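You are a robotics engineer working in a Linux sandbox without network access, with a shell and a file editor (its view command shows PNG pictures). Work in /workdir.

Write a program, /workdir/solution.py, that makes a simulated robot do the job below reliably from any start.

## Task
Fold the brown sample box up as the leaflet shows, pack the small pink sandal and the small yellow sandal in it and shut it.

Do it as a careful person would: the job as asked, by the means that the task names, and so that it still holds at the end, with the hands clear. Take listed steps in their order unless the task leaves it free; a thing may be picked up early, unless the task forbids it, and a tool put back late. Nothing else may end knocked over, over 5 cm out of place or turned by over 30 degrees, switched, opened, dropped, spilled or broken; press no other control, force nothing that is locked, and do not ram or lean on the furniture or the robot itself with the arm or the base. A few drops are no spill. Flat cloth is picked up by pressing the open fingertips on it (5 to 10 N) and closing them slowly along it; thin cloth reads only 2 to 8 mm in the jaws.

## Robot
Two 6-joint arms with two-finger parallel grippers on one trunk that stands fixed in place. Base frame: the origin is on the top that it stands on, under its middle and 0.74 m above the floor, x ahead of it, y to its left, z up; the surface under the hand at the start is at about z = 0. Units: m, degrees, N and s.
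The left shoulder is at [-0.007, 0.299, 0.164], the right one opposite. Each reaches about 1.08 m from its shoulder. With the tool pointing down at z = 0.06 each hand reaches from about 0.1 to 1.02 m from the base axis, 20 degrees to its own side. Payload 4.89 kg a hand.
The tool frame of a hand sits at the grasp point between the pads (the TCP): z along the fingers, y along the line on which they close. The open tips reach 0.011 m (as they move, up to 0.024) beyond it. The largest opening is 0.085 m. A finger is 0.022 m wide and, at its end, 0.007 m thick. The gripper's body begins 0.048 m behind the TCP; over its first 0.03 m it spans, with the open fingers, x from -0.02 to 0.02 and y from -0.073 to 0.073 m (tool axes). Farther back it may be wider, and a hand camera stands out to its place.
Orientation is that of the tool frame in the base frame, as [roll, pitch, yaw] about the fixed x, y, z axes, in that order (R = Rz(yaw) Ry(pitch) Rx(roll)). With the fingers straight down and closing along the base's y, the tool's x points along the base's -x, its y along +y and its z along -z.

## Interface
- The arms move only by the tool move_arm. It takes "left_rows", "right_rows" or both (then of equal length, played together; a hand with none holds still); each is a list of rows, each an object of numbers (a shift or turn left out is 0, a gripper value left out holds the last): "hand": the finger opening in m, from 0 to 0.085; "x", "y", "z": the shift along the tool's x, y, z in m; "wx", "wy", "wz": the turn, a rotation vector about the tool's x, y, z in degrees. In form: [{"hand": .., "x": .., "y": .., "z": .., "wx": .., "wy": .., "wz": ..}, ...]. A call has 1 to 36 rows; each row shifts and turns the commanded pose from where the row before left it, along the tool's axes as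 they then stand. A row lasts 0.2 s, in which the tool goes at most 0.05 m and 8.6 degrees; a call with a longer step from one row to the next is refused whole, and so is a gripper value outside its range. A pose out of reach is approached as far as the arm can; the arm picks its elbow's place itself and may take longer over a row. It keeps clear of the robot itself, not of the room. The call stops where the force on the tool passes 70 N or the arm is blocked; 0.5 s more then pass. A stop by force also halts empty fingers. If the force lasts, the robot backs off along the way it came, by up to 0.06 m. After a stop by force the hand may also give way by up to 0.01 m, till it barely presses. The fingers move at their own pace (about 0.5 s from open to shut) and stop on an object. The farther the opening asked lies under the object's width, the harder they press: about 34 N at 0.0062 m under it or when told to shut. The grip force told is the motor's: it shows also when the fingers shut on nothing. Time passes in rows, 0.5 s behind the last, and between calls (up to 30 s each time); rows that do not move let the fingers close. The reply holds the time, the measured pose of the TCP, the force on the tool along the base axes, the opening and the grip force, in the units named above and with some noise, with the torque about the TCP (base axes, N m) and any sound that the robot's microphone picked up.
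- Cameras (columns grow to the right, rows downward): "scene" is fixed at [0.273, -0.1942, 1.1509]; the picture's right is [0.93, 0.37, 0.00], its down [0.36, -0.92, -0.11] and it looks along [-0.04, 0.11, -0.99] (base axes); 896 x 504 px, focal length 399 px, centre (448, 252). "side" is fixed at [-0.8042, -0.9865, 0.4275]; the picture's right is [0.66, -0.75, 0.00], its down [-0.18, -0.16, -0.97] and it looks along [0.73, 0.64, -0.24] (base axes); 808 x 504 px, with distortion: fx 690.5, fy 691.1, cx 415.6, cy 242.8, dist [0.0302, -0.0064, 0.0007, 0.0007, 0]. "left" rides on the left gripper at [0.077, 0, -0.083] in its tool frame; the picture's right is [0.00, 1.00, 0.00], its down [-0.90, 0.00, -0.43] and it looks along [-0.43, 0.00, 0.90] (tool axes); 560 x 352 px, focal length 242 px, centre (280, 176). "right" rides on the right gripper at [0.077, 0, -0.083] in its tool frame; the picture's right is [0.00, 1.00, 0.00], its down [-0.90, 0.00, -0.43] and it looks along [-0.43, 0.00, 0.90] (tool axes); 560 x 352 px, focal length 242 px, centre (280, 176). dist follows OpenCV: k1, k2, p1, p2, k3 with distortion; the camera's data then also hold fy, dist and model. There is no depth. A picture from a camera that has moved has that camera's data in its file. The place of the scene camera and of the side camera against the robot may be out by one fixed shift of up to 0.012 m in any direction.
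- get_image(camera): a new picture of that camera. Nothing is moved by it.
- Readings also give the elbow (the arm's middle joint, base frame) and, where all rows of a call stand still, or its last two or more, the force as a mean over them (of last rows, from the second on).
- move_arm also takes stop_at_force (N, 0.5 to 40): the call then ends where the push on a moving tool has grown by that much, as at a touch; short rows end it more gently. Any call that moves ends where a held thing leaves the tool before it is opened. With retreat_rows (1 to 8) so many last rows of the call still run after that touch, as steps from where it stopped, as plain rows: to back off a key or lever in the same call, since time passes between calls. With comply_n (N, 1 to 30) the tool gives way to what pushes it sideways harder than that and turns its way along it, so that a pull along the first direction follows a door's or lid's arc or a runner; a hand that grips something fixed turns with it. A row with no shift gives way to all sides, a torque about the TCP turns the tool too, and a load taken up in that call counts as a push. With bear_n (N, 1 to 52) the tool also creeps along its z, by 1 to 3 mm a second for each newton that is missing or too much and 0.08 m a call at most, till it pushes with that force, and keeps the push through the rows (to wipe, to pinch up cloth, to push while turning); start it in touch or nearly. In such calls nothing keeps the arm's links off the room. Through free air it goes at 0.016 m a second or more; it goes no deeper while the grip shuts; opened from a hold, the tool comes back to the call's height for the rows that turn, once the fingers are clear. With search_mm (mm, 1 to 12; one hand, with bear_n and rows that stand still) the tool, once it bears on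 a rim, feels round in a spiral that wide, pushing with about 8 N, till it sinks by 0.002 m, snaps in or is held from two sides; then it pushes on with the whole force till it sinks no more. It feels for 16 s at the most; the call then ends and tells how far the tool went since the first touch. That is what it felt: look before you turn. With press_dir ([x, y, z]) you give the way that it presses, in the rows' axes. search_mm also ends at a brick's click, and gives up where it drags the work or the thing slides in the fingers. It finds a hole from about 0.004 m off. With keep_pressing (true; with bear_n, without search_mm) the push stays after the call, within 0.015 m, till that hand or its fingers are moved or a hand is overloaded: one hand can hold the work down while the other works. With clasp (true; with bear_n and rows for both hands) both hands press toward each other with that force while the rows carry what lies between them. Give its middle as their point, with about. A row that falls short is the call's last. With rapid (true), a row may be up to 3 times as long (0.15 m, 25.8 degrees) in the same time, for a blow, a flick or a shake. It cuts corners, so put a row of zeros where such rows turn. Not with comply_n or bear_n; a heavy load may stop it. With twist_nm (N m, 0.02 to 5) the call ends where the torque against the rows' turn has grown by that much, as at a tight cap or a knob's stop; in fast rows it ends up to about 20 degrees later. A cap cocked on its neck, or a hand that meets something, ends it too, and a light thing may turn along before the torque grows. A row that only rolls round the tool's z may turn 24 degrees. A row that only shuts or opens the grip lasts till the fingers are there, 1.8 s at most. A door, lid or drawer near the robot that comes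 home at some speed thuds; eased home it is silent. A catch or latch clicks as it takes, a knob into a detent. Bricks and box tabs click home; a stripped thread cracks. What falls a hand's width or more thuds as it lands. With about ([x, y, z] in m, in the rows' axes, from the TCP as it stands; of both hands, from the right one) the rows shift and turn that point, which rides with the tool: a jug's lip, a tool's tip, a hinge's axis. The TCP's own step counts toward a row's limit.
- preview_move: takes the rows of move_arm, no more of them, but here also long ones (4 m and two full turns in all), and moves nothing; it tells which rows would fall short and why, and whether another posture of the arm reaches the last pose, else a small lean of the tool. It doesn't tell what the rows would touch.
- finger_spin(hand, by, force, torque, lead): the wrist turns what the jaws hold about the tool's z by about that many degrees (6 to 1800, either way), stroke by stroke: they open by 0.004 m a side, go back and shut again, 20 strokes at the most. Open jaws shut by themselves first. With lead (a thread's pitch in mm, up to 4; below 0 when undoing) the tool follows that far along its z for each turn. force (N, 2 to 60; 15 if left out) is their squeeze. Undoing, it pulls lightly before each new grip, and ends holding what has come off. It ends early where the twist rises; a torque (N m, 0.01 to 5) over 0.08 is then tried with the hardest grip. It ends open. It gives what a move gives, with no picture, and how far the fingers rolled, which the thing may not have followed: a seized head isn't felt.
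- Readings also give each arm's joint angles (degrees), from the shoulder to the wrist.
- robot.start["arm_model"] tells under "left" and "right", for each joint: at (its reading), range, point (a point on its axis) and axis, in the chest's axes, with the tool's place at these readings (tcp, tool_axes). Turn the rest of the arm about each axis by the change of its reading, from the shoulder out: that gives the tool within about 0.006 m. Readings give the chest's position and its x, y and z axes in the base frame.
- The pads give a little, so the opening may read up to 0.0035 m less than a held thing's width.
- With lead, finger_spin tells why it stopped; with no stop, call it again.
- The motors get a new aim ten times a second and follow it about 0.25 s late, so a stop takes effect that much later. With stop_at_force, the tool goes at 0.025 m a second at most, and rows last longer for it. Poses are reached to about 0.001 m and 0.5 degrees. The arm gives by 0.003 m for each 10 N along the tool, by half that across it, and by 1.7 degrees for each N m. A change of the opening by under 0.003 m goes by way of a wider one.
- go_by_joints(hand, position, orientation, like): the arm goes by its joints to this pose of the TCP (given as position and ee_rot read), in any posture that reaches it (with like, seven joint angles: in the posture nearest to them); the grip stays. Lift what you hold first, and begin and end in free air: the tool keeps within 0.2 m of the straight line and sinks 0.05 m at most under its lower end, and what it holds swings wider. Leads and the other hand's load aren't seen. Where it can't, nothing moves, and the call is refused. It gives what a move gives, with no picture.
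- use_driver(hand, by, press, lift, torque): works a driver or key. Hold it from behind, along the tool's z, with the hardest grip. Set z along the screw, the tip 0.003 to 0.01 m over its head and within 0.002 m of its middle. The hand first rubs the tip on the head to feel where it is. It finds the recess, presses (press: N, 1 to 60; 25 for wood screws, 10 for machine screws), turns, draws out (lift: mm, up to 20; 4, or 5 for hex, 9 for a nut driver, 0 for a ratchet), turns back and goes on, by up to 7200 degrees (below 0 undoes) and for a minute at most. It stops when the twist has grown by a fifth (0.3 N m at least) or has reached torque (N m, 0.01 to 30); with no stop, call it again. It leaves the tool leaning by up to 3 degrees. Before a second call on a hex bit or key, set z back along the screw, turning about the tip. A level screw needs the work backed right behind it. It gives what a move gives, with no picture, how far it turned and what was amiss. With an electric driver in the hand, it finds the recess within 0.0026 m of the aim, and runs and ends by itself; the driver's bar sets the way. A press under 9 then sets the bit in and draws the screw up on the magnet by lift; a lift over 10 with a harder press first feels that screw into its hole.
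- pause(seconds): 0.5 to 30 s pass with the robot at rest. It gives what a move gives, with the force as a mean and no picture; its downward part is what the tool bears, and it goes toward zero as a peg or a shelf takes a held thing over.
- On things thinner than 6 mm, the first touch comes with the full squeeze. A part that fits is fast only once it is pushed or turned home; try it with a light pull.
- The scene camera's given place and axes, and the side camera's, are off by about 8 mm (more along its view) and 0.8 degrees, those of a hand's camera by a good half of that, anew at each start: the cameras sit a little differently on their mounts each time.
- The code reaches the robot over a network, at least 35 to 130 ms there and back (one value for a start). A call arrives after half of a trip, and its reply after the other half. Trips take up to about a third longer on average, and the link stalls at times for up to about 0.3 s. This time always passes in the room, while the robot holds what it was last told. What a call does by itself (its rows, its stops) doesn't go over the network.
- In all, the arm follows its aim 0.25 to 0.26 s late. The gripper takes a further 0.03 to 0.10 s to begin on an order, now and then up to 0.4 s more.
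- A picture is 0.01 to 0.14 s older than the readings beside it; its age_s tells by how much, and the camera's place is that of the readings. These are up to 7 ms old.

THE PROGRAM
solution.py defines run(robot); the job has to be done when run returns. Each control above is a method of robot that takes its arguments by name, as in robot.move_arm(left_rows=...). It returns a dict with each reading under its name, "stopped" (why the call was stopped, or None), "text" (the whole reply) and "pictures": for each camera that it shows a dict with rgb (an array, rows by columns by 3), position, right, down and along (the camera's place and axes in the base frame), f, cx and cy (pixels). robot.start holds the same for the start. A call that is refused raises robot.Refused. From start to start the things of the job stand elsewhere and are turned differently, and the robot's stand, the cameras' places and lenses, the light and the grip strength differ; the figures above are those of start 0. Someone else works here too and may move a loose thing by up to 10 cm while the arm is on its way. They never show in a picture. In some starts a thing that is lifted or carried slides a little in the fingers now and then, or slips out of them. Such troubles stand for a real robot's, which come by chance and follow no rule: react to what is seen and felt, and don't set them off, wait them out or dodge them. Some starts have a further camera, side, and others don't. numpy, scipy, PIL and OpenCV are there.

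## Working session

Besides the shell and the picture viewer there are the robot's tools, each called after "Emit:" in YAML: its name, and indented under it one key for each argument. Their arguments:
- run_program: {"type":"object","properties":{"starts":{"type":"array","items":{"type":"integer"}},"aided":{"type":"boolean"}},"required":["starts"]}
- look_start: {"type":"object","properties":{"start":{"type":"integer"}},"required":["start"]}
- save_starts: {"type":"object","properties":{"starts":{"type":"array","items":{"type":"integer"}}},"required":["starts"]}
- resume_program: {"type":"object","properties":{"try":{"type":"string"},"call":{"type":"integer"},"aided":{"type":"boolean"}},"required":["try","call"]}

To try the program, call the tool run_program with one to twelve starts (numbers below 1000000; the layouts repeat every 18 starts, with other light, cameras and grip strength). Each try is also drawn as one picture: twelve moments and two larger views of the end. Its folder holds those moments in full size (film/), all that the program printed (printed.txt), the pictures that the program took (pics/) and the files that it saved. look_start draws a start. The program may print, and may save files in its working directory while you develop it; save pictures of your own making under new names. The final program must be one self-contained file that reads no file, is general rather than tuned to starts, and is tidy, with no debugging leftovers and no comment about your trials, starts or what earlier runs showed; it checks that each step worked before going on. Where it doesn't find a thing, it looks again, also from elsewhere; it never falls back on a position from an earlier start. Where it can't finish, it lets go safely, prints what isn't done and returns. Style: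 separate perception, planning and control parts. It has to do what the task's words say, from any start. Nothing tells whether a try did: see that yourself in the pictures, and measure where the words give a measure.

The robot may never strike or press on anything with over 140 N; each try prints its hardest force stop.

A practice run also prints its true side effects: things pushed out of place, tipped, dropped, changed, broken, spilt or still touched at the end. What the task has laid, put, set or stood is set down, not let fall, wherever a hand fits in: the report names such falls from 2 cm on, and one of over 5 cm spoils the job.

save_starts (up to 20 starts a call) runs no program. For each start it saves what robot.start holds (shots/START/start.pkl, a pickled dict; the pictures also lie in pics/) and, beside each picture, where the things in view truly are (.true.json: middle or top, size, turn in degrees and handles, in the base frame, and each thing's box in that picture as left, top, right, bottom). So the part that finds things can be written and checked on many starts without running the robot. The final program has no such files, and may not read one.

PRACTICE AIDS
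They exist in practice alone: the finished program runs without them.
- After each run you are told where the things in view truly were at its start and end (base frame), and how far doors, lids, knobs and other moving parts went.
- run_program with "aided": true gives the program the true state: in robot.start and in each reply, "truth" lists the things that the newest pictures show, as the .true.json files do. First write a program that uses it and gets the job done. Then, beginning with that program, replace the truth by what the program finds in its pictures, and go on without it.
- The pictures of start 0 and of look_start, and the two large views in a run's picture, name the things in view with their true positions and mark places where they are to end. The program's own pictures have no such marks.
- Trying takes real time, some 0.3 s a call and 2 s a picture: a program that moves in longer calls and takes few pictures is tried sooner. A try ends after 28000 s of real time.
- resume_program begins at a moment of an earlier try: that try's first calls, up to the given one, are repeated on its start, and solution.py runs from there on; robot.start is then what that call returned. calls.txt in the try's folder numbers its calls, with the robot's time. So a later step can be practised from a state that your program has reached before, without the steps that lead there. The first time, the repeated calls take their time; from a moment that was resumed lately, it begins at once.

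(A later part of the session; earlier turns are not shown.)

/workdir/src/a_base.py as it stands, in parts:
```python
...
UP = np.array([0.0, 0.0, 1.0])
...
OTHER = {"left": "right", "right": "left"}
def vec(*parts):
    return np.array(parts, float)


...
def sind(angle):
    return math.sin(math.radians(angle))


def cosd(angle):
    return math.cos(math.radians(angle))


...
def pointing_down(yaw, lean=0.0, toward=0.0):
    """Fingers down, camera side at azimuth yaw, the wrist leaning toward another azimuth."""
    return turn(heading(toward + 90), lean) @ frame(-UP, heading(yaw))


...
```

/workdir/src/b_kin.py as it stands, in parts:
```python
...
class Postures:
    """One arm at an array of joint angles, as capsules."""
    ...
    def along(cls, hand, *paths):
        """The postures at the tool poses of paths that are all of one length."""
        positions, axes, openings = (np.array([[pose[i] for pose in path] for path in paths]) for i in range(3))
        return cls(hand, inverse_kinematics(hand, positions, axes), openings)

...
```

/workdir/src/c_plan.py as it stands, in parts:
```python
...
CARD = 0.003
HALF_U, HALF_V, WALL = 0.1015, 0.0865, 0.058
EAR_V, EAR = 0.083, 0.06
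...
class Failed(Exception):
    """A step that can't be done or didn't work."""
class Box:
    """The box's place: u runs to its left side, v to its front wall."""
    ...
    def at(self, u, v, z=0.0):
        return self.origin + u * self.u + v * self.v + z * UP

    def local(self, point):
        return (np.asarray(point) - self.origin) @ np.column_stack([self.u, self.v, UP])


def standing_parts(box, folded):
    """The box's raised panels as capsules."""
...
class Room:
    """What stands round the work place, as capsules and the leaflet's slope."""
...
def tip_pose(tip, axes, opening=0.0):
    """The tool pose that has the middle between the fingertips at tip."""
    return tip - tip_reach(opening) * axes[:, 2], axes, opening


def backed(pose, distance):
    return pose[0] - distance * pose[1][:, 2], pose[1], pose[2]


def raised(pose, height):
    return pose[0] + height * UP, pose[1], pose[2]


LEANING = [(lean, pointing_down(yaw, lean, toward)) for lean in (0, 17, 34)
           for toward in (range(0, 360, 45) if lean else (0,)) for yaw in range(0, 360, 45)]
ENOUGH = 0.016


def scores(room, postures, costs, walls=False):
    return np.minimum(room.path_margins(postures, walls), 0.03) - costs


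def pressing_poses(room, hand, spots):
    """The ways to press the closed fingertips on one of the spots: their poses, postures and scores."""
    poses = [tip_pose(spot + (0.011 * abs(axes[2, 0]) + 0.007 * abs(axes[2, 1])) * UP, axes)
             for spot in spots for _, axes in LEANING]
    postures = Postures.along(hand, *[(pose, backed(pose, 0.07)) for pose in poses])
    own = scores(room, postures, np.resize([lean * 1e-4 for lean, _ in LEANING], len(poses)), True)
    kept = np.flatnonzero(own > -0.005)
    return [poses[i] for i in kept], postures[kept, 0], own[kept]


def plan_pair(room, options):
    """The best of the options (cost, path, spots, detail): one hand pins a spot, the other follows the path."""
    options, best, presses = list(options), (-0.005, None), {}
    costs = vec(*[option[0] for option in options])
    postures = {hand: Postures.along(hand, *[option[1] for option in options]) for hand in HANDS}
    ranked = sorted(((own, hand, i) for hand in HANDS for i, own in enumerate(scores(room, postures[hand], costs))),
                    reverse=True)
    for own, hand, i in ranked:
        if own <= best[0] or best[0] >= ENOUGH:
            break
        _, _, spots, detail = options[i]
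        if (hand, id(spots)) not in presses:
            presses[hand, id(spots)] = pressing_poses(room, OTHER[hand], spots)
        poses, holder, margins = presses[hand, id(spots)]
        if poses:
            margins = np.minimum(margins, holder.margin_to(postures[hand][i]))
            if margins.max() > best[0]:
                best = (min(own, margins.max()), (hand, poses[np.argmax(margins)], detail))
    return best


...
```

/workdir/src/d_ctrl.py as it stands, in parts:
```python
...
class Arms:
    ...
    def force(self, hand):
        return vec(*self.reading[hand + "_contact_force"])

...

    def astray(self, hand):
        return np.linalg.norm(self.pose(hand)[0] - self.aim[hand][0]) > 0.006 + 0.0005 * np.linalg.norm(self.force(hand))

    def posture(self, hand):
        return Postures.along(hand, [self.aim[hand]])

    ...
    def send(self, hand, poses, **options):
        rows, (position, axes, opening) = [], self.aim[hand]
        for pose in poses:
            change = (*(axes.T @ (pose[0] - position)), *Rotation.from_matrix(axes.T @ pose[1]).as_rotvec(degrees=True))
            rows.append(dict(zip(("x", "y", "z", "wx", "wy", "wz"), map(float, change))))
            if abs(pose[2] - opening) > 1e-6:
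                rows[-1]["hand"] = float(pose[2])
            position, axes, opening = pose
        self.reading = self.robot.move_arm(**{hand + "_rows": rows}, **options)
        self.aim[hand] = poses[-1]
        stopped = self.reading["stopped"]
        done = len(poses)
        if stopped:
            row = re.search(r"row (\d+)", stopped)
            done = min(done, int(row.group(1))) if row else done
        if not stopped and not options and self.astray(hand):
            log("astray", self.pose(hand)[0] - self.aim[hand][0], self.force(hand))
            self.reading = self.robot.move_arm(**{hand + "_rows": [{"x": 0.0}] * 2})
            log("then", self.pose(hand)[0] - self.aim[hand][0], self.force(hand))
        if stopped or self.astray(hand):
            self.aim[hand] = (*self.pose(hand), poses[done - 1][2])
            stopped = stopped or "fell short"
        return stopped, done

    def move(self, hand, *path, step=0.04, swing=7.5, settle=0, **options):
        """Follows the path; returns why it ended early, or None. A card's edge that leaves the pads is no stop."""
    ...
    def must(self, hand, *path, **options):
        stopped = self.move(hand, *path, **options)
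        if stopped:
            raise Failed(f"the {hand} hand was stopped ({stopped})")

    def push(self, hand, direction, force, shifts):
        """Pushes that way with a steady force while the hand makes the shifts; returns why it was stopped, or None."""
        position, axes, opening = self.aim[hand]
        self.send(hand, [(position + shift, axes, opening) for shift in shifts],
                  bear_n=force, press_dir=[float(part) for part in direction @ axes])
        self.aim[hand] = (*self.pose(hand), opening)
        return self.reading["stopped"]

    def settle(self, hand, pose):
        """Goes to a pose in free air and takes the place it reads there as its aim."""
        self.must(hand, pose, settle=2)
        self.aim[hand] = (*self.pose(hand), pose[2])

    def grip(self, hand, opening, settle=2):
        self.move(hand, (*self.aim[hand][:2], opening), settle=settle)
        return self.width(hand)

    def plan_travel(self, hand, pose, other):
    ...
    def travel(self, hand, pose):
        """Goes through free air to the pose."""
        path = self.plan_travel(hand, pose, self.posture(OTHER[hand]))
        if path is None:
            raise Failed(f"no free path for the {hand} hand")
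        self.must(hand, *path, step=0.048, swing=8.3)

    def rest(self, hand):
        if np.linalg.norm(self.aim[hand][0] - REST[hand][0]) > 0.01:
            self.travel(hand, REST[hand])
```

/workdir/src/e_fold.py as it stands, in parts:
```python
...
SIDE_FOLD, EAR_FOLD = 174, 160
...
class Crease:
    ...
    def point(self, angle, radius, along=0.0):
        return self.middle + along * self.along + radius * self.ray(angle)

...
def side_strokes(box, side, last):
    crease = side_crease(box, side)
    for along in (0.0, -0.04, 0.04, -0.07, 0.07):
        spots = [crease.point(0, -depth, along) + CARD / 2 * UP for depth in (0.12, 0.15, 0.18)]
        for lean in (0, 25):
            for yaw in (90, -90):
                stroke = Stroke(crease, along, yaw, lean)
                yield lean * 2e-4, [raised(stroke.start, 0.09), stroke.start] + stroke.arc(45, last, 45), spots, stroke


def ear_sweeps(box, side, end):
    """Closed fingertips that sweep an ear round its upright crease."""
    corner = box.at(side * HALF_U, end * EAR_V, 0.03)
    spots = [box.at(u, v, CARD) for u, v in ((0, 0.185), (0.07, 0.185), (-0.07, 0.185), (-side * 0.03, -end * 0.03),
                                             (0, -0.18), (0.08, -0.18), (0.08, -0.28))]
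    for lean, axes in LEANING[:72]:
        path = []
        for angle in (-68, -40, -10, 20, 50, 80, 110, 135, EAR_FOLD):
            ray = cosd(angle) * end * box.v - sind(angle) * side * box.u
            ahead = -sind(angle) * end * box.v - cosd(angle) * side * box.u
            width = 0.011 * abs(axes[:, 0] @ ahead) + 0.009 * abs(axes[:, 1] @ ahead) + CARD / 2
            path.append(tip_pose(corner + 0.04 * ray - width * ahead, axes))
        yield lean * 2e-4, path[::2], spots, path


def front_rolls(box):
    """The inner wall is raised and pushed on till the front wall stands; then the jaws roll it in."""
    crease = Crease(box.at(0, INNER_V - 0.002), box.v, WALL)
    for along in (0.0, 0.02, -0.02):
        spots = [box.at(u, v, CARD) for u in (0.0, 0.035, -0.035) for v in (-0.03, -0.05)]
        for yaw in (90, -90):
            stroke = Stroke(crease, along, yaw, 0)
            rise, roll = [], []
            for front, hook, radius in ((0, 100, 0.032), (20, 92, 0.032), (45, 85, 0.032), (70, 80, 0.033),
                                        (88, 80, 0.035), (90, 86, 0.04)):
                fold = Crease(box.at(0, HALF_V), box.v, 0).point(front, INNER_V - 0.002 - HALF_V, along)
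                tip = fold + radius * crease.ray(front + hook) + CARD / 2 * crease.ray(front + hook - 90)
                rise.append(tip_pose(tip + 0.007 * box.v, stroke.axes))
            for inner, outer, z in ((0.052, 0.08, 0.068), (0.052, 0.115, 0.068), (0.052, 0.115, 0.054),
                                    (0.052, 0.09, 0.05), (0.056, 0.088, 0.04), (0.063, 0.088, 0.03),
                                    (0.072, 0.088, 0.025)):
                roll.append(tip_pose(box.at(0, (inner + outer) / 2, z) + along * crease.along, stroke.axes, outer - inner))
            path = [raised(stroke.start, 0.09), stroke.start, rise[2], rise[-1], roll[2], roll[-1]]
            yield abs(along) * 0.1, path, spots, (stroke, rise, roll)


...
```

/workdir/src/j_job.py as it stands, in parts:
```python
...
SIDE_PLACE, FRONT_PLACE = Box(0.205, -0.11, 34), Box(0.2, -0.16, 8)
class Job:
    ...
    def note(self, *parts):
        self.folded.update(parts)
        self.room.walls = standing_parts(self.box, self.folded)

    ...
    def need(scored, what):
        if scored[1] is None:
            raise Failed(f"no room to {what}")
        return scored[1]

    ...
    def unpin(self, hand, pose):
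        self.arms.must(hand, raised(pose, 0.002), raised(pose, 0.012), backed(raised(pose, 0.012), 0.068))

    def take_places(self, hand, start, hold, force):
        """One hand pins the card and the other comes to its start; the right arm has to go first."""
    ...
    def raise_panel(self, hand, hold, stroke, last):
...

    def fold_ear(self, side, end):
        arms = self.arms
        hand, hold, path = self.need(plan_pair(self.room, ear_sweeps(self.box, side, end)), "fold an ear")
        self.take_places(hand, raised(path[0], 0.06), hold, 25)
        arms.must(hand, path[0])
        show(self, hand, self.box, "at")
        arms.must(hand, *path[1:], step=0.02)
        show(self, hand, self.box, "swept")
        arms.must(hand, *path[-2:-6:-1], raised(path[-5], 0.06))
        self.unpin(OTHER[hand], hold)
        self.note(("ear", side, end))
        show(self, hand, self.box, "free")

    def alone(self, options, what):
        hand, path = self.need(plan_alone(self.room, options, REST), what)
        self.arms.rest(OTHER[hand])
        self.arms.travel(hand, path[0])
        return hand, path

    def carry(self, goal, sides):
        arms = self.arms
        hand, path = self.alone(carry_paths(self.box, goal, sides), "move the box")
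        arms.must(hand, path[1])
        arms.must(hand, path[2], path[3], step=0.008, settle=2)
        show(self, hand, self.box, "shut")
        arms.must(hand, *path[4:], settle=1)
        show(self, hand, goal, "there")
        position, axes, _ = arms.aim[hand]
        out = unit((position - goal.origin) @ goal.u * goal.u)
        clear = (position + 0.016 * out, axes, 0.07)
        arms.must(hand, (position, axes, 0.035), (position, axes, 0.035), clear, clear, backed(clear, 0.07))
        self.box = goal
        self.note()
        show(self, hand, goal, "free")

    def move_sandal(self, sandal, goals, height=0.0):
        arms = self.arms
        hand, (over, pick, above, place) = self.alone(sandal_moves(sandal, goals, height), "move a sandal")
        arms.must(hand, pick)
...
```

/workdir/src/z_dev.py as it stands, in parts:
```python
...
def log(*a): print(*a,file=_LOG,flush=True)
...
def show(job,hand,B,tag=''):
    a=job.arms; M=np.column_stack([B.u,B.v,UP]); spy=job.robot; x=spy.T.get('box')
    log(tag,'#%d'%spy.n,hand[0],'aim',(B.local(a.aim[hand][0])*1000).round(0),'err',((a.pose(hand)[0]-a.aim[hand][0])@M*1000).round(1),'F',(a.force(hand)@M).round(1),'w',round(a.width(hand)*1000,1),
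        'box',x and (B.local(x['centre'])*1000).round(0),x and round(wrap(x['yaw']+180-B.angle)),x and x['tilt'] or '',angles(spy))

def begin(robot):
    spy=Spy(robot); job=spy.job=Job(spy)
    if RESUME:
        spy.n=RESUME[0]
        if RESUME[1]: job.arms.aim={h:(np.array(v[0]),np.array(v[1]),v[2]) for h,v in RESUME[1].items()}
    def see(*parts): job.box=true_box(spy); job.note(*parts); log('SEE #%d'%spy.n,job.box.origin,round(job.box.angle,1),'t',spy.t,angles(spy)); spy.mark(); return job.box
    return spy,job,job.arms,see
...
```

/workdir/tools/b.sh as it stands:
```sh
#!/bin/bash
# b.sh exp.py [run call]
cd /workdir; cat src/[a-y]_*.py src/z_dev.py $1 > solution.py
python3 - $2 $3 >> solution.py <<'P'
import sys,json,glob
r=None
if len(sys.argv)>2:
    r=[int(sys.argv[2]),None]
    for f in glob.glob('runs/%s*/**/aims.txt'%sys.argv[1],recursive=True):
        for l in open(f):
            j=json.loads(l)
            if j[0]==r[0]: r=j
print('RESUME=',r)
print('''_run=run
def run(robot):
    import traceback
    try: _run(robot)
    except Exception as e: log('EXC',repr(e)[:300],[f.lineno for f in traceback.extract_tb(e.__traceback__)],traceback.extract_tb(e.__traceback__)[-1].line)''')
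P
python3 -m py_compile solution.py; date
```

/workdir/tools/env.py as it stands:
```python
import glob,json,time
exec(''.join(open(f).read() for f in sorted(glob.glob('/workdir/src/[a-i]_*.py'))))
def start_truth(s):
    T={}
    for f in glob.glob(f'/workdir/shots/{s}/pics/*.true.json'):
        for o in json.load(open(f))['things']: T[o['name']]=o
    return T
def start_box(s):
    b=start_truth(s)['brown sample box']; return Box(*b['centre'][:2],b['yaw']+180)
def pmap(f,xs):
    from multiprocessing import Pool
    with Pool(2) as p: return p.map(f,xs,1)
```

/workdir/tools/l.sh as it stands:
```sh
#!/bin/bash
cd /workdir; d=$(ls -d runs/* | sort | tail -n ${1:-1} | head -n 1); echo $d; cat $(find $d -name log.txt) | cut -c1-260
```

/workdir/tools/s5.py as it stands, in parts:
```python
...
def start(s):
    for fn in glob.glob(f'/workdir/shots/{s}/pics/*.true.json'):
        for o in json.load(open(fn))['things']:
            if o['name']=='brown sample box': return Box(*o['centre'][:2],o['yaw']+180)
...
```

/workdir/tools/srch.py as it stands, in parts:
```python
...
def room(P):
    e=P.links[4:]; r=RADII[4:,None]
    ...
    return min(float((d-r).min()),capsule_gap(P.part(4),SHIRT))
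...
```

Emit:
resume_program:
  try: "038_start0"
  call: 9
  aided: true

```text
start 0: the program ran to its end; ended at 215 s after 87 calls; force stops 0; side effects: none; picture: runs/039_start0/film.png
truly, at the start (base frame, m): brown sample box middle [0.153, -0.208, 0.002], turned -178.0 degrees; small pink sandal middle [0.058, 0.243, 0.015], turned 25.0 degrees; brown sample box inside top [0.153, -0.21, 0.003], turned -178.0 degrees; small yellow sandal middle [0.193, 0.066, 0.015], turned -149.0 degrees; box leaflet middle [0.609, -0.33, 0.133], turned -93.0 degrees; grey t-shirt middle [0.43, -0.019, 0.047]; folded teal t-shirt middle [0.467, -0.724, 0.029], turned -89.0 degrees; folded teal t-shirt middle [0.484, -0.719, 0.009], turned -91.0 degrees; brown sample box left lid wing middle [0.28, -0.434, 0.002], turned to 0.0 degrees (shut 90.0, open 0.0); jewel stud middle [0.438, 0.234, 0.022], turned 0.0 degrees; brown sample box left back ear middle [0.287, -0.317, 0.002], turned to 0.0 degrees (shut 90.0, open 0.0); low glitter strap middle [0.524, 0.302, 0.025], turned 0.0 degrees; tall silver strap middle [0.47, 0.302, 0.034], turned 0.0 degrees; brown sample box left front ear middle [0.28, -0.092, 0.002], turned to -0.0 degrees (shut 90.0, open 0.0)
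truly, at the end (base frame, m): brown sample box middle [0.199, -0.16, 0.002], turned -172.0 degrees; small pink sandal middle [0.058, 0.243, 0.015], turned 25.0 degrees; brown sample box inside top [0.199, -0.162, 0.004], turned -172.0 degrees; small yellow sandal middle [0.103, 0.168, 0.015], turned -169.0 degrees; brown sample box left back ear middle [0.291, -0.238, 0.036], turned to 76.2 degrees (shut 90.0, open 0.0); brown sample box left lid wing middle [0.35, -0.37, 0.002], turned to 0.2 degrees (shut 90.0, open 0.0); brown sample box back wall middle [0.216, -0.274, 0.002], turned to 0.3 degrees (shut 90.0, open 0.0); brown sample box left side middle [0.306, -0.145, 0.031], turned to 77.3 degrees (shut 90.0, open 0.0); brown sample box lid flap middle [0.246, -0.489, 0.002], turned to 0.2 degrees (shut 90.0, open 0.0); brown sample box lid middle [0.231, -0.384, 0.002], turned to 0.0 degrees (shut 90.0, open 0.0); brown sample box right back ear middle [0.111, -0.286, 0.03], turned to -5.0 degrees (shut 90.0, open 0.0); brown sample box left front ear middle [0.265, -0.06, 0.037], turned to 77.3 degrees (shut 90.0, open 0.0); brown sample box right side middle [0.098, -0.175, 0.031], turned to 88.6 degrees (shut 90.0, open 0.0); brown sample box right lid wing middle [0.113, -0.404, 0.002], turned to 0.2 degrees (shut 90.0, open 0.0); brown sample box front wall middle [0.183, -0.045, 0.002], turned to -1.4 degrees (shut 90.0, open 0.0); brown sample box right front ear middle [0.113, -0.08, 0.032], turned to 74.2 degrees (shut 90.0, open 0.0)
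truly, parts that move: brown sample box left lid wing turns from 90 (shut) to 0 (open) degrees: 0 at the start, 0 to 0.2 on the way, 0.2 at the end; brown sample box left back ear turns from 90 (shut) to 0 (open) degrees: 0 at the start, -78.8 to 150.8 on the way, 76.2 at the end; brown sample box left front ear turns from 90 (shut) to 0 (open) degrees: -0 at the start, -78.9 to 153.6 on the way, 77.3 at the end; brown sample box inner wall turns from 90 (shut) to 0 (open) degrees: -0 at the start, -0 to 0.9 on the way, 0.9 at the end; brown sample box wall top turns from 90 (shut) to 0 (open) degrees: -0 at the start, -0.4 to 1.1 on the way, 1.1 at the end; brown sample box front wall turns from 90 (shut) to 0 (open) degrees: -0 at the start, -2.7 to 0.3 on the way, -1.4 at the end; brown sample box right front ear turns from 90 (shut) to 0 (open) degrees: -0 at the start, -78.8 to 147 on the way, 74.2 at the end; brown sample box left side turns from 90 (shut) to 0 (open) degrees: 0 at the start, 0 to 161.9 on the way, 77.3 at the end
```

```bash
cd /workdir; tools/l.sh
```

```text
runs/039_start0
SEE #9 [ 0.153 -0.208  0.   ] 1.9 t 0 
40 #18 r aim [139.  41.  60.] err [-1.8 -0.9 -2.3] F [-0.7 -0.5  0.5] w 0.0 box [-0. -1.  2.] 0  
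40 #23 r aim [143.  41.  57.] err [ 4.8 -0.   5. ] F [19.6 -4.5 10.7] w 0.0 box [-0. -2.  2.] 0  ls=42
deep #25 r aim [68. 40. 29.] err [ 1.8 -0.2  8.6] F [ 3.6 -6.7 34.1] w 0.0 box [-0. -2.  1.] 0  lbe=-79 lfe=-79 ls=162
free #27 r aim [125.  40. 125.] err [-2.6 -0.3 -1. ] F [ 0.5 -0.3  0.1] w 0.0 box [-0. -1.  2.] 0  lbe=-39 lfe=-40 ls=83
SEE #27 [ 0.153 -0.209  0.   ] 1.9 t 59.0 lbe=-39 lfe=-40 ls=83
astray [0.0004 0.0022 0.0059] [0.  0.  0.4]
then [0.0004 0.0022 0.0059] [-0.7  0.9 -0.2]
shut #32 l aim [102.  30.  52.] err [ 1.  -1.   1.8] F [ 0.1 -0.   0.7] w 2.6 box [ 1. -1.  2.] 0  lbe=-39 lfe=-39 ls=90
there #33 l aim [102.  30.  52.] err [ 0.6 -1.2  1.3] F [0.1 0.3 2.5] w 2.6 box [ 0. -1.  2.] 0  lbe=-39 lfe=-39 ls=90
free #34 l aim [118.  30. 122.] err [-1.9  1.3  0.4] F [ 0.1  0.2 -0.2] w 69.9 box [ 0. -1.  2.] 0  lbe=-39 lfe=-39 ls=88
SEE #34 [ 0.206 -0.111  0.   ] 34.0 t 78.5 lbe=-39 lfe=-39 ls=88
40 #43 r aim [-141.   71.   59.] err [-0.1 -1.3 -1.6] F [-0.2  0.2 -0.8] w 0.0 box [0. 0. 2.] 0  lbe=-39 lfe=-39 ls=88
40 #48 r aim [-143.   70.   57.] err [-6.1 -0.4 -0.1] F [-23.7  -4.2  12.2] w 0.0 box [ 2. -0.  2.] 0  lbe=-39 lfe=-39 ls=88 rs=36
deep #50 r aim [-58.  55.  32.] err [-2.4  1.7  7.6] F [-18.3  -2.8  28.1] w 0.0 box [ 3. -1.  2.] 0  lbe=-39 lfe=-39 ls=88 rbe=-79 rfe=-79 rs=162
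free #52 r aim [-125.   68.  125.] err [ 1.8 -0.4 -0.7] F [0.3 0.6 0. ] w 0.0 box [1. 0. 2.] 1  lbe=-39 lfe=-39 ls=87 rbe=-40 rfe=-40 rs=88
SEE #52 [ 0.207 -0.11   0.   ] 34.7 t 115.8 lbe=-39 lfe=-39 ls=87 rbe=-40 rfe=-40 rs=88
at #58 r aim [-137.  -82.   53.] err [ 2.7 -1.4 -0.9] F [ 0.8 -0.4 -0.7] w 0.0 box [0. 0. 2.] 0  lfe=-39 ls=87 rbe=-40 rfe=-40 rs=88
swept #59 r aim [-68. -49.  53.] err [ 0.   2.1 -0.3] F [-1.2  0.4  1.7] w 0.0 box [21. -3.  2.] 5  lfe=-39 ls=87 rbe=-6 rfe=-39 rs=122
free #61 r aim [ -71. -116.  113.] err [ 1.2  0.6 -1.8] F [ 0.4  0.4 -0.6] w 0.0 box [21. -3.  2.] 5  lfe=-39 ls=87 rbe=-5 rfe=-39 rs=88
SEE #61 [ 0.226 -0.101  0.   ] 39.9 t 134.3 lfe=-39 ls=87 rbe=-5 rfe=-39 rs=88
at #67 r aim [-144.   84.   54.] err [-0.3  3.  -0.8] F [-0.6  0.   0.3] w 0.0 box [-1. -1.  2.] 0  lfe=-39 ls=87 rbe=-5 rfe=-39 rs=88
swept #68 r aim [-76.  50.  54.] err [ 1.   3.1 -0.5] F [1.9 1.4 0.3] w 0.0 box [ 20. -12.   3.] 5 1 fw=-3 iw=1 lbe=-26 lfe=-39 ls=88 rbe=-5 rfe=147 rs=72 wt=1
free #70 r aim [-81. 121. 114.] err [ 1.3  1.5 -1.2] F [ 0.1  0.1 -0.2] w 0.0 box [ 19. -11.   3.] 5 1 fw=-2 iw=1 lfe=-39 ls=88 rbe=-5 rfe=74 rs=72 wt=1
SEE #70 [ 0.248 -0.097  0.   ] 45.0 t 148.6 fw=-2 iw=1 lfe=-39 ls=88 rbe=-5 rfe=74 rs=72 wt=1
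at #77 l aim [144.  93.  53.] err [ 1.8 -0.1 -0.6] F [-0.6 -0.  -0.5] w 0.0 box [ 1. -1.  3.] 0 1 fw=-2 lbe=-27 lfe=-39 ls=88 rbe=-5 wt=1
swept #78 l aim [74. 57. 53.] err [-1.5  0.1 -0.4] F [-1.8 -0.1  1.2] w 0.0 box [ 1. -1.  3.] 0 1 fw=-3 iw=1 lbe=-27 lfe=154 ls=86 rbe=-5 wt=1
free #80 l aim [ 79. 126. 113.] err [-1.9 -1.7  1.8] F [ 0.   1.  -1.1] w 0.0 box [-1. -0.  3.] 0 1 fw=-3 iw=1 lbe=-27 lfe=78 ls=84 rbe=-5 rfe=74 wt=1
SEE #80 [ 0.247 -0.098  0.   ] 45.0 t 174.6 fw=-3 iw=1 lbe=-27 lfe=78 ls=84 rbe=-5 rfe=74 wt=1
shut #84 l aim [-102.    0.   52.] err [-1.5 -1.   1.6] F [-0.7  0.6  0.8] w 2.7 box [-1. -0.  2.] 0 1 fw=-2 iw=1 lbe=-27 lfe=78 ls=84 rbe=-5 rfe=74 rs=90 wt=1
there #85 l aim [-102.   -0.   52.] err [-0.8 -0.9  1.9] F [0.8 0.5 0.1] w 2.7 box [-1.  0.  2.] 0 1 fw=-2 iw=1 lbe=-31 lfe=77 ls=84 rbe=-5 rfe=74 rs=90 wt=1
free #86 l aim [-118.   -0.  122.] err [-0.5  0.7  1.3] F [-0.6  0.4  0. ] w 70.2 box [-1.  0.  2.] 0 1 fw=-2 iw=1 lbe=-31 lfe=77 ls=84 rbe=-5 rfe=74 rs=89 wt=1
SEE #86 [ 0.199 -0.16   0.   ] 8.2 t 192.2 fw=-2 iw=1 lbe=-31 lfe=77 ls=84 rbe=-5 rfe=74 rs=89 wt=1
at #93 l aim [144. -84.  54.] err [-0.6 -1.7 -0.8] F [-0.1  0.3  0. ] w 0.0 box [0. 0. 2.] 0 1 fw=-2 lbe=-31 lfe=77 ls=84 rbe=-5 rs=89
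swept #94 l aim [ 75. -50.  54.] err [-1.5 -0.5  0.3] F [-0.4 -0.2  0.1] w 0.0 box [0. 0. 2.] 0  fw=-1 lbe=151 lfe=77 ls=79 rbe=-5 rfe=74 rs=89 wt=1
free #96 l aim [  79. -119.  114.] err [-1.3 -1.  -1.7] F [-0.3 -0.7  0.5] w 0.0 box [0. 0. 2.] 0  fw=-1 lbe=76 lfe=77 ls=77 rbe=-5 rfe=74 rs=89
SEE #96 [ 0.199 -0.16   0.   ] 8.3 t 215.0 fw=-1 lbe=76 lfe=77 ls=77 rbe=-5 rfe=74 rs=89
```

```bash
cd /workdir; python3 - <<'P'
p='/workdir/src/c_plan.py'; s=open(p).read()
a=s.index("def pressing_poses"); b=s.index("def plan_pair")
s=s[:a]+'''def pressing_poses(room, hand, spots):
    """The ways to press the fingertips on one of the spots (cost, place, opening): poses, postures and scores."""
    costs, poses = zip(*[(cost + lean * 1e-4,
                          tip_pose(spot + (0.011 * abs(axes[2, 0]) + 0.007 * abs(axes[2, 1])) * UP, axes, opening))
                         for cost, spot, opening in spots for lean, axes in (SPREAD if opening else LEANING)])
    postures = Postures.along(hand, *[(pose, backed(pose, 0.07)) for pose in poses])
    own = scores(room, postures, vec(*costs), True)
    kept = np.flatnonzero(own > -0.005)
    return [poses[i] for i in kept], postures[kept, 0], own[kept]


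'''+s[b:]
s=s.replace("ENOUGH = 0.016\n","""SPREAD = [(abs(lean), pointing_down(yaw, lean, yaw)) for lean in (0, 17, -17, 34, -34) for yaw in range(0, 360, 20)]
ENOUGH = 0.016
""")
open(p,'w').write(s)
p='/workdir/src/e_fold.py'; s=open(p).read()
s=s.replace("spots = [crease.point(0, -depth, along) + CARD / 2 * UP for depth","spots = [(0, crease.point(0, -depth, along) + CARD / 2 * UP, 0.0) for depth")
s=s.replace("spots = [box.at(u, v, CARD) for u in (0.0, 0.035, -0.035)","spots = [(0, box.at(u, v, CARD), 0.0) for u in (0.0, 0.035, -0.035)")
a=s.index("def ear_sweeps"); b=s.index("def front_rolls")
s=s[:a]+'''def ear_sweeps(box, side, end):
    """Closed fingertips that sweep an ear round its upright crease, come back and set its side upright again."""
    corner, out = box.at(side * HALF_U, end * EAR_V, 0.03), side * box.u
    places = [box.at(u, v, CARD) for u, v in ((0, 0.165), (0.05, 0.165), (-0.05, 0.165), (0, 0), (-side * 0.02, -end * 0.03),
                                              (0, -0.18), (0.08, -0.22), (0.08, -0.27))]
    spots = [(0.02 * np.linalg.norm(place - corner), place, 0.05) for place in places]
    for lean, axes in LEANING[:72]:
        def behind(point, way):
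            return tip_pose(point - (0.011 * abs(axes[:, 0] @ way) + 0.009 * abs(axes[:, 1] @ way) + CARD / 2) * way, axes)

        sweep = [behind(corner + 0.042 * (cosd(angle) * end * box.v - sind(angle) * out),
                        -sind(angle) * end * box.v - cosd(angle) * out)
                 for angle in (-68, -40, -10, 20, 50, 80, 110, 135, EAR_FOLD)]
        upright = [behind(box.at(side * (HALF_U + away), end * 0.068, 0.047), -out) for away in (0.025, -0.003)]
        yield lean * 2e-4, sweep[::2] + upright, spots, (sweep, upright)


'''+s[b:]
open(p,'w').write(s)
p='/workdir/src/j_job.py'; s=open(p).read()
a=s.index("    def fold_ear"); b=s.index("    def alone")
s=s[:a]+'''    def fold_ear(self, side, end):
        arms = self.arms
        hand, hold, (sweep, upright) = self.need(plan_pair(self.room, ear_sweeps(self.box, side, end)), "fold an ear")
        self.take_places(hand, raised(sweep[0], 0.06), hold, 45)
        show(self, OTHER[hand], self.box, "hold")
        arms.must(hand, *sweep, step=0.025)
        show(self, hand, self.box, "swept")
        if ("ear", side, -end) in self.folded:
            arms.must(hand, *sweep[-2:0:-1], *upright, step=0.025, settle=1)
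            show(self, hand, self.box, "upright")
            arms.must(hand, upright[0], raised(upright[0], 0.05))
        else:
            arms.must(hand, *sweep[-2:-6:-1], raised(sweep[-5], 0.06))
        self.unpin(OTHER[hand], hold)
        self.note(("ear", side, end))
        show(self, hand, self.box, "free")

    def fold_front(self):
        arms = self.arms
        hand, hold, (stroke, rise, roll) = self.need(plan_pair(self.room, front_rolls(self.box)), "fold the front wall")
        self.raise_panel(hand, hold, stroke, 95)
        show(self, OTHER[hand], self.box, "hold")
        show(self, hand, self.box, "95")
        for pose in rise:
            arms.must(hand, pose, step=0.012)
            show(self, hand, self.box, "rise")
        for pose in roll:
            arms.must(hand, pose, step=0.006)
            show(self, hand, self.box, "roll")
        arms.grip(hand, 0.004, 3)
        show(self, hand, self.box, "squeeze")
        arms.grip(hand, 0.03, 3)
        show(self, hand, self.box, "open")
        arms.must(hand, raised(arms.aim[hand], 0.07))
        self.unpin(OTHER[hand], hold)
        self.note("front")

'''+s[b:]
open(p,'w').write(s)
p='/workdir/src/d_ctrl.py'; s=open(p).read()
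a=s.index("        if not stopped and not options and self.astray"); b=s.index("        if stopped or self.astray")
s=s[:a]+s[b:]
s=s.replace('''        return np.linalg.norm(self.pose(hand)[0] - self.aim[hand][0]) > 0.006 + 0.0005 * np.linalg.norm(self.force(hand))''',
'''        slack = 0.006 + 0.0005 * np.linalg.norm(self.force(hand)) + 0.02 * way
        return np.linalg.norm(self.pose(hand)[0] - self.aim[hand][0]) > slack''').replace("def astray(self, hand)","def astray(self, hand, way)")
s=s.replace('''        self.aim[hand] = poses[-1]
''','''        way = np.linalg.norm(poses[-1][0] - self.aim[hand][0])
        self.aim[hand] = poses[-1]
''').replace("if stopped or self.astray(hand):","if stopped or self.astray(hand, way):")
s=s.replace('''        path = self.plan_travel(hand, pose, self.posture(OTHER[hand]))
        if path is None:
            raise Failed(f"no free path for the {hand} hand")
        self.must(hand, *path, step=0.048, swing=8.3)
''','''        for _ in range(3):
            path = self.plan_travel(hand, pose, self.posture(OTHER[hand]))
            if path is None:
                raise Failed(f"no free path for the {hand} hand")
            stopped = self.move(hand, *path, step=0.048, swing=8.3)
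            self.aim[hand] = (*self.pose(hand), pose[2])
            if not stopped:
                return
            log("travel stopped", stopped, self.pose(hand)[0], pose[0])
        raise Failed(f"the {hand} hand was stopped ({stopped})")
''')
s=s.replace("REST[hand][0]) > 0.01:","REST[hand][0]) > 0.03:")
open(p,'w').write(s)
P
cat > tools/s14.py <<'P'
exec(open('/workdir/tools/env.py').read())
import sys
for a in eval(sys.argv[1]):
    B=Box(*a); room=Room(); room.walls=standing_parts(B,{('side',1),('side',-1)}); print(a)
    for n,(s,e) in zip('LF LB RF RB'.split(),((1,1),(1,-1),(-1,1),(-1,-1))):
        m,r=plan_pair(room,ear_sweeps(B,s,e))
        print('  ',n,round(m*1000),r and (r[0],(B.local(r[1][0])*1000).round()))
P
python3 tools/s14.py "[(0.205,-0.11,34),(0.2,-0.16,8)]"
```

```text
(0.205, -0.11, 34)
   LF 20 ('right', array([  92., -219.,   27.]))
   LB -5 None
   RF 18 ('right', array([ 56., 166.,  26.]))
   RB 17 ('right', array([ 50., 165.,  24.]))
(0.2, -0.16, 8)
   LF -5 None
   LB 17 ('left', array([  90., -276.,   27.]))
   RF 19 ('left', array([  84., -281.,   27.]))
   RB -5 None
```

```bash
cd /workdir; cat > exp/x9.py <<'P'
def run(robot):
    spy,job,a,see=begin(robot); box=see(('side',1),('side',-1))
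    for s,e in ((-1,-1),(-1,1),(1,1)): job.fold_ear(s,e); see()
    job.carry(FRONT_PLACE,(1,-1)); see()
    job.fold_ear(1,-1); see()
    job.fold_front(); see()
P
tools/b.sh exp/x9.py 039 52
```

```text
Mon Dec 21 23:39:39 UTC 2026
```

Emit:
resume_program:
  try: "039_start0"
  call: 52
  aided: true

```text
start 0: the program ran to its end; ended at 123 s after 4 calls; force stops 1, the hardest at 70 N; side effects: sample box lid is still touched; picture: runs/040_start0/film.png
truly, at the start (base frame, m): brown sample box middle [0.153, -0.208, 0.002], turned -178.0 degrees; small pink sandal middle [0.058, 0.243, 0.015], turned 25.0 degrees; brown sample box inside top [0.153, -0.21, 0.003], turned -178.0 degrees; small yellow sandal middle [0.193, 0.066, 0.015], turned -149.0 degrees; box leaflet middle [0.609, -0.33, 0.133], turned -93.0 degrees; grey t-shirt middle [0.43, -0.019, 0.047]; folded teal t-shirt middle [0.467, -0.724, 0.029], turned -89.0 degrees; folded teal t-shirt middle [0.484, -0.719, 0.009], turned -91.0 degrees; brown sample box left lid wing middle [0.28, -0.434, 0.002], turned to 0.0 degrees (shut 90.0, open 0.0); jewel stud middle [0.438, 0.234, 0.022], turned 0.0 degrees; brown sample box left back ear middle [0.287, -0.317, 0.002], turned to 0.0 degrees (shut 90.0, open 0.0); low glitter strap middle [0.524, 0.302, 0.025], turned 0.0 degrees; tall silver strap middle [0.47, 0.302, 0.034], turned 0.0 degrees; brown sample box left front ear middle [0.28, -0.092, 0.002], turned to -0.0 degrees (shut 90.0, open 0.0)
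truly, at the end (base frame, m): brown sample box middle [0.21, -0.108, 0.002], turned -146.0 degrees; small pink sandal middle [0.058, 0.243, 0.015], turned 25.0 degrees; brown sample box inside top [0.211, -0.109, 0.003], turned -146.0 degrees; small yellow sandal middle [0.103, 0.168, 0.015], turned -169.0 degrees; brown sample box left lid wing middle [0.437, -0.232, 0.002], turned to 0.7 degrees (shut 90.0, open 0.0); brown sample box lid middle [0.336, -0.296, 0.001], turned to 0.1 degrees (shut 90.0, open 0.0); brown sample box left back ear middle [0.37, -0.128, 0.029], turned to -38.8 degrees (shut 90.0, open 0.0); brown sample box front wall middle [0.146, -0.011, 0.002], turned to 0.3 degrees (shut 90.0, open 0.0); brown sample box wall top middle [0.128, 0.016, 0.002], turned to 0.0 degrees (shut 90.0, open 0.0); brown sample box left front ear middle [0.253, 0.048, 0.029], turned to -38.8 degrees (shut 90.0, open 0.0); brown sample box inner wall middle [0.11, 0.042, 0.002], turned to 0.0 degrees (shut 90.0, open 0.0); brown sample box back wall middle [0.275, -0.204, 0.002], turned to -0.2 degrees (shut 90.0, open 0.0); brown sample box lid flap middle [0.395, -0.384, 0.002], turned to 0.2 degrees (shut 90.0, open 0.0); brown sample box left side middle [0.296, -0.05, 0.031], turned to 86.3 degrees (shut 90.0, open 0.0); brown sample box right front ear middle [0.039, -0.086, 0.002], turned to 0.3 degrees (shut 90.0, open 0.0); brown sample box right lid wing middle [0.238, -0.365, 0.002], turned to 0.1 degrees (shut 90.0, open 0.0)
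truly, parts that move: brown sample box left lid wing turns from 90 (shut) to 0 (open) degrees: 0 at the start, 0 to 0.7 on the way, 0.7 at the end; brown sample box left back ear turns from 90 (shut) to 0 (open) degrees: 0 at the start, -78.6 to 0 on the way, -38.8 at the end; brown sample box left front ear turns from 90 (shut) to 0 (open) degrees: -0 at the start, -78.6 to -0 on the way, -38.8 at the end; brown sample box inner wall turns from 90 (shut) to 0 (open) degrees: -0 at the start, -0 to -0 on the way, 0 at the end; brown sample box wall top turns from 90 (shut) to 0 (open) degrees: -0 at the start, -0 to -0 on the way, 0 at the end; brown sample box front wall turns from 90 (shut) to 0 (open) degrees: -0 at the start, -0 to 0.3 on the way, 0.3 at the end; brown sample box right front ear turns from 90 (shut) to 0 (open) degrees: -0 at the start, -0 to 0.3 on the way, 0.3 at the end; brown sample box right side turns from 90 (shut) to 0 (open) degrees: 0 at the start, 0 to 0.2 on the way, 0 at the end
```

```bash
cd /workdir; tools/l.sh
```

```text
runs/040_start0
SEE #52 [ 0.21  -0.108  0.   ] 33.7 t 0 lbe=-39 lfe=-39 ls=86
EXC Failed('no free path for the left hand') [923, 915, 788, 746, 534] raise Failed(f"no free path for the {hand} hand")
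```

```bash
cd /workdir; cat > exp/x10.py <<'P'
def run(robot):
    spy,job,a,see=begin(robot); box=see()
    hand,hold,st=plan_pair(job.room,side_strokes(box,1,174))[1]
    job.take_places(hand,raised(st.start,0.09),hold,40); cr=st.crease
    S=lambda t:log(t,(box.local(a.pose(hand)[0])*1000).round(1),(a.force(hand)@np.column_stack([box.u,box.v,UP])).round(1),spy.t,a.reading['stopped'] or '')
    for depth,F,n in ((0.8,10,6),(0.8,10,6),(0.8,10,6),(0.8,6,6),(0.8,6,6),(1.5,10,6),(1.5,10,6),(0.0,10,6),(0.8,0,0),(0.8,0,0)):
        log('--',depth,F)
        a.settle(hand,raised(st.start,0.004)); S('set')
        a.move(hand,raised(st.start,-depth/1000),step=0.005); S('down')
        if F: a.push(hand,-cr.out,F,[vec(0,0,0)]*n); S('push')
        else:
            p=a.aim[hand]; a.move(hand,(p[0]-0.012*cr.out,p[1],0.0),step=0.002,stop_at_force=5); S('touch')
        a.move(hand,raised(st.start,max(a.aim[hand][0][2]-st.start[0][2],0.006)))
    see()
P
tools/b.sh exp/x10.py
```

```text
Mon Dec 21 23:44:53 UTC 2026
```

Emit:
run_program:
  starts: [0,7]
  aided: true

```text
start 0: the program ran to its end; ended at 56 s after 45 calls; force stops 0; side effects: sample box is still touched; picture: runs/041_start0/film.png
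truly, at the start (base frame, m): brown sample box middle [0.153, -0.208, 0.002], turned -178.0 degrees; small pink sandal middle [0.058, 0.243, 0.015], turned 25.0 degrees; brown sample box inside top [0.153, -0.21, 0.003], turned -178.0 degrees; small yellow sandal middle [0.193, 0.066, 0.015], turned -149.0 degrees; box leaflet middle [0.609, -0.33, 0.133], turned -93.0 degrees; grey t-shirt middle [0.43, -0.019, 0.047]; folded teal t-shirt middle [0.467, -0.724, 0.029], turned -89.0 degrees; folded teal t-shirt middle [0.484, -0.719, 0.009], turned -91.0 degrees; brown sample box left lid wing middle [0.28, -0.434, 0.002], turned to 0.0 degrees (shut 90.0, open 0.0); jewel stud middle [0.438, 0.234, 0.022], turned 0.0 degrees; brown sample box left back ear middle [0.287, -0.317, 0.002], turned to 0.0 degrees (shut 90.0, open 0.0); low glitter strap middle [0.524, 0.302, 0.025], turned 0.0 degrees; tall silver strap middle [0.47, 0.302, 0.034], turned 0.0 degrees; brown sample box left front ear middle [0.28, -0.092, 0.002], turned to -0.0 degrees (shut 90.0, open 0.0)
truly, at the end (base frame, m): brown sample box middle [0.154, -0.21, 0.002], turned -178.0 degrees; small pink sandal middle [0.058, 0.243, 0.015], turned 25.0 degrees; brown sample box inside top [0.154, -0.211, 0.003], turned -178.0 degrees; small yellow sandal middle [0.193, 0.066, 0.015], turned -149.0 degrees; brown sample box left side middle [0.285, -0.205, 0.002], turned to 1.0 degrees (shut 90.0, open 0.0); brown sample box front wall middle [0.15, -0.094, 0.002], turned to 0.0 degrees (shut 90.0, open 0.0); brown sample box left front ear middle [0.281, -0.093, 0.002], turned to 0.0 degrees (shut 90.0, open 0.0); brown sample box right side middle [0.023, -0.214, 0.002], turned to 0.1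 degrees (shut 90.0, open 0.0); brown sample box right front ear middle [0.02, -0.101, 0.002], turned to 0.0 degrees (shut 90.0, open 0.0); brown sample box wall top middle [0.149, -0.061, 0.002], turned to -0.0 degrees (shut 90.0, open 0.0); brown sample box inner wall middle [0.148, -0.03, 0.002], turned to -0.0 degrees (shut 90.0, open 0.0); brown sample box back wall middle [0.158, -0.325, 0.002], turned to 0.0 degrees (shut 90.0, open 0.0); grey t-shirt middle [0.43, -0.019, 0.047]; brown sample box right back ear middle [0.027, -0.326, 0.002], turned to 0.0 degrees (shut 90.0, open 0.0); brown sample box left lid wing middle [0.281, -0.435, 0.002], turned to -0.0 degrees (shut 90.0, open 0.0); brown sample box lid middle [0.161, -0.436, 0.002], turned to -0.0 degrees (shut 90.0, open 0.0)
truly, parts that move: brown sample box left lid wing turns from 90 (shut) to 0 (open) degrees: 0 at the start, 0 to 0 on the way, -0 at the end; brown sample box left back ear turns from 90 (shut) to 0 (open) degrees: 0 at the start, 0 to 0 on the way, 0 at the end; brown sample box left front ear turns from 90 (shut) to 0 (open) degrees: -0 at the start, -0 to -0 on the way, 0 at the end; brown sample box left side turns from 90 (shut) to 0 (open) degrees: 0 at the start, 0 to 1.3 on the way, 1 at the end; brown sample box front wall turns from 90 (shut) to 0 (open) degrees: -0 at the start, -0 to -0 on the way, 0 at the end; brown sample box wall top turns from 90 (shut) to 0 (open) degrees: -0 at the start, -0 to -0 on the way, -0 at the end; brown sample box inner wall turns from 90 (shut) to 0 (open) degrees: -0 at the start, -0 to -0 on the way, -0 at the end; brown sample box back wall turns from 90 (shut) to 0 (open) degrees: -0 at the start, -0 to -0 on the way, 0 at the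 end

start 7: the program ran to its end; ended at 58 s after 46 calls; force stops 0; side effects: sample box is still touched; picture: runs/041_start7/film.png
truly, at the start (base frame, m): brown sample box middle [0.176, -0.203, 0.002], turned -170.0 degrees; small pink sandal middle [0.091, 0.222, 0.015], turned -2.0 degrees; brown sample box inside top [0.176, -0.204, 0.003], turned -170.0 degrees; small yellow sandal middle [0.113, 0.09, 0.015], turned -78.0 degrees; box leaflet middle [0.627, -0.299, 0.133], turned -92.0 degrees; grey t-shirt middle [0.43, -0.019, 0.047]; jewel stud middle [0.438, 0.234, 0.022], turned 0.0 degrees; low glitter strap middle [0.524, 0.302, 0.025], turned 0.0 degrees; tall silver strap middle [0.47, 0.302, 0.034], turned 0.0 degrees; padded heel pin middle [0.498, 0.386, 0.033], turned 0.0 degrees; bent shank middle [0.257, 0.212, 0.035], turned 0.0 degrees; right footbed middle [0.311, 0.294, 0.033], turned 0.0 degrees; brown sample box left lid wing middle [0.334, -0.408, 0.002], turned to 0.0 degrees (shut 90.0, open 0.0)
truly, at the end (base frame, m): brown sample box middle [0.172, -0.204, 0.002], turned -170.0 degrees; small pink sandal middle [0.091, 0.222, 0.015], turned -2.0 degrees; small yellow sandal middle [0.113, 0.09, 0.015], turned -78.0 degrees; brown sample box left side middle [0.301, -0.181, 0.002], turned to 0.6 degrees (shut 90.0, open 0.0); brown sample box right side middle [0.044, -0.227, 0.002], turned to 0.1 degrees (shut 90.0, open 0.0); brown sample box front wall middle [0.152, -0.09, 0.002], turned to 0.0 degrees (shut 90.0, open 0.0); brown sample box left back ear middle [0.321, -0.292, 0.002], turned to 0.0 degrees (shut 90.0, open 0.0); brown sample box left front ear middle [0.281, -0.07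, 0.002], turned to -0.0 degrees (shut 90.0, open 0.0); brown sample box right front ear middle [0.024, -0.116, 0.002], turned to 0.0 degrees (shut 90.0, open 0.0); brown sample box back wall middle [0.193, -0.318, 0.002], turned to 0.0 degrees (shut 90.0, open 0.0); brown sample box wall top middle [0.146, -0.058, 0.002], turned to -0.0 degrees (shut 90.0, open 0.0); brown sample box right back ear middle [0.064, -0.338, 0.002], turned to 0.1 degrees (shut 90.0, open 0.0); brown sample box inner wall middle [0.141, -0.027, 0.002], turned to -0.0 degrees (shut 90.0, open 0.0); grey t-shirt middle [0.43, -0.019, 0.047]; brown sample box left lid wing middle [0.331, -0.409, 0.002], turned to 0.0 degrees (shut 90.0, open 0.0); brown sample box lid middle [0.212, -0.427, 0.002], turned to -0.0 degrees (shut 90.0, open 0.0)
truly, parts that move: brown sample box left lid wing turns from 90 (shut) to 0 (open) degrees: 0 at the start, 0 to 0 on the way, 0 at the end; brown sample box left side turns from 90 (shut) to 0 (open) degrees: 0 at the start, 0 to 1.6 on the way, 0.6 at the end; brown sample box left back ear turns from 90 (shut) to 0 (open) degrees: 0 at the start, 0 to 0 on the way, 0 at the end; brown sample box left front ear turns from 90 (shut) to 0 (open) degrees: -0 at the start, -0 to -0 on the way, -0 at the end; brown sample box back wall turns from 90 (shut) to 0 (open) degrees: -0 at the start, -0 to 0.1 on the way, 0 at the end; brown sample box front wall turns from 90 (shut) to 0 (open) degrees: -0 at the start, -0 to -0 on the way, 0 at the end; brown sample box wall top turns from 90 (shut) to 0 (open) degrees: -0 at the start, -0 to -0 on the way, -0 at the end; brown sample box inner wall turns from 90 (shut) to 0 (open) degrees: -0 at the start, -0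 to -0 on the way, -0 at the end
```

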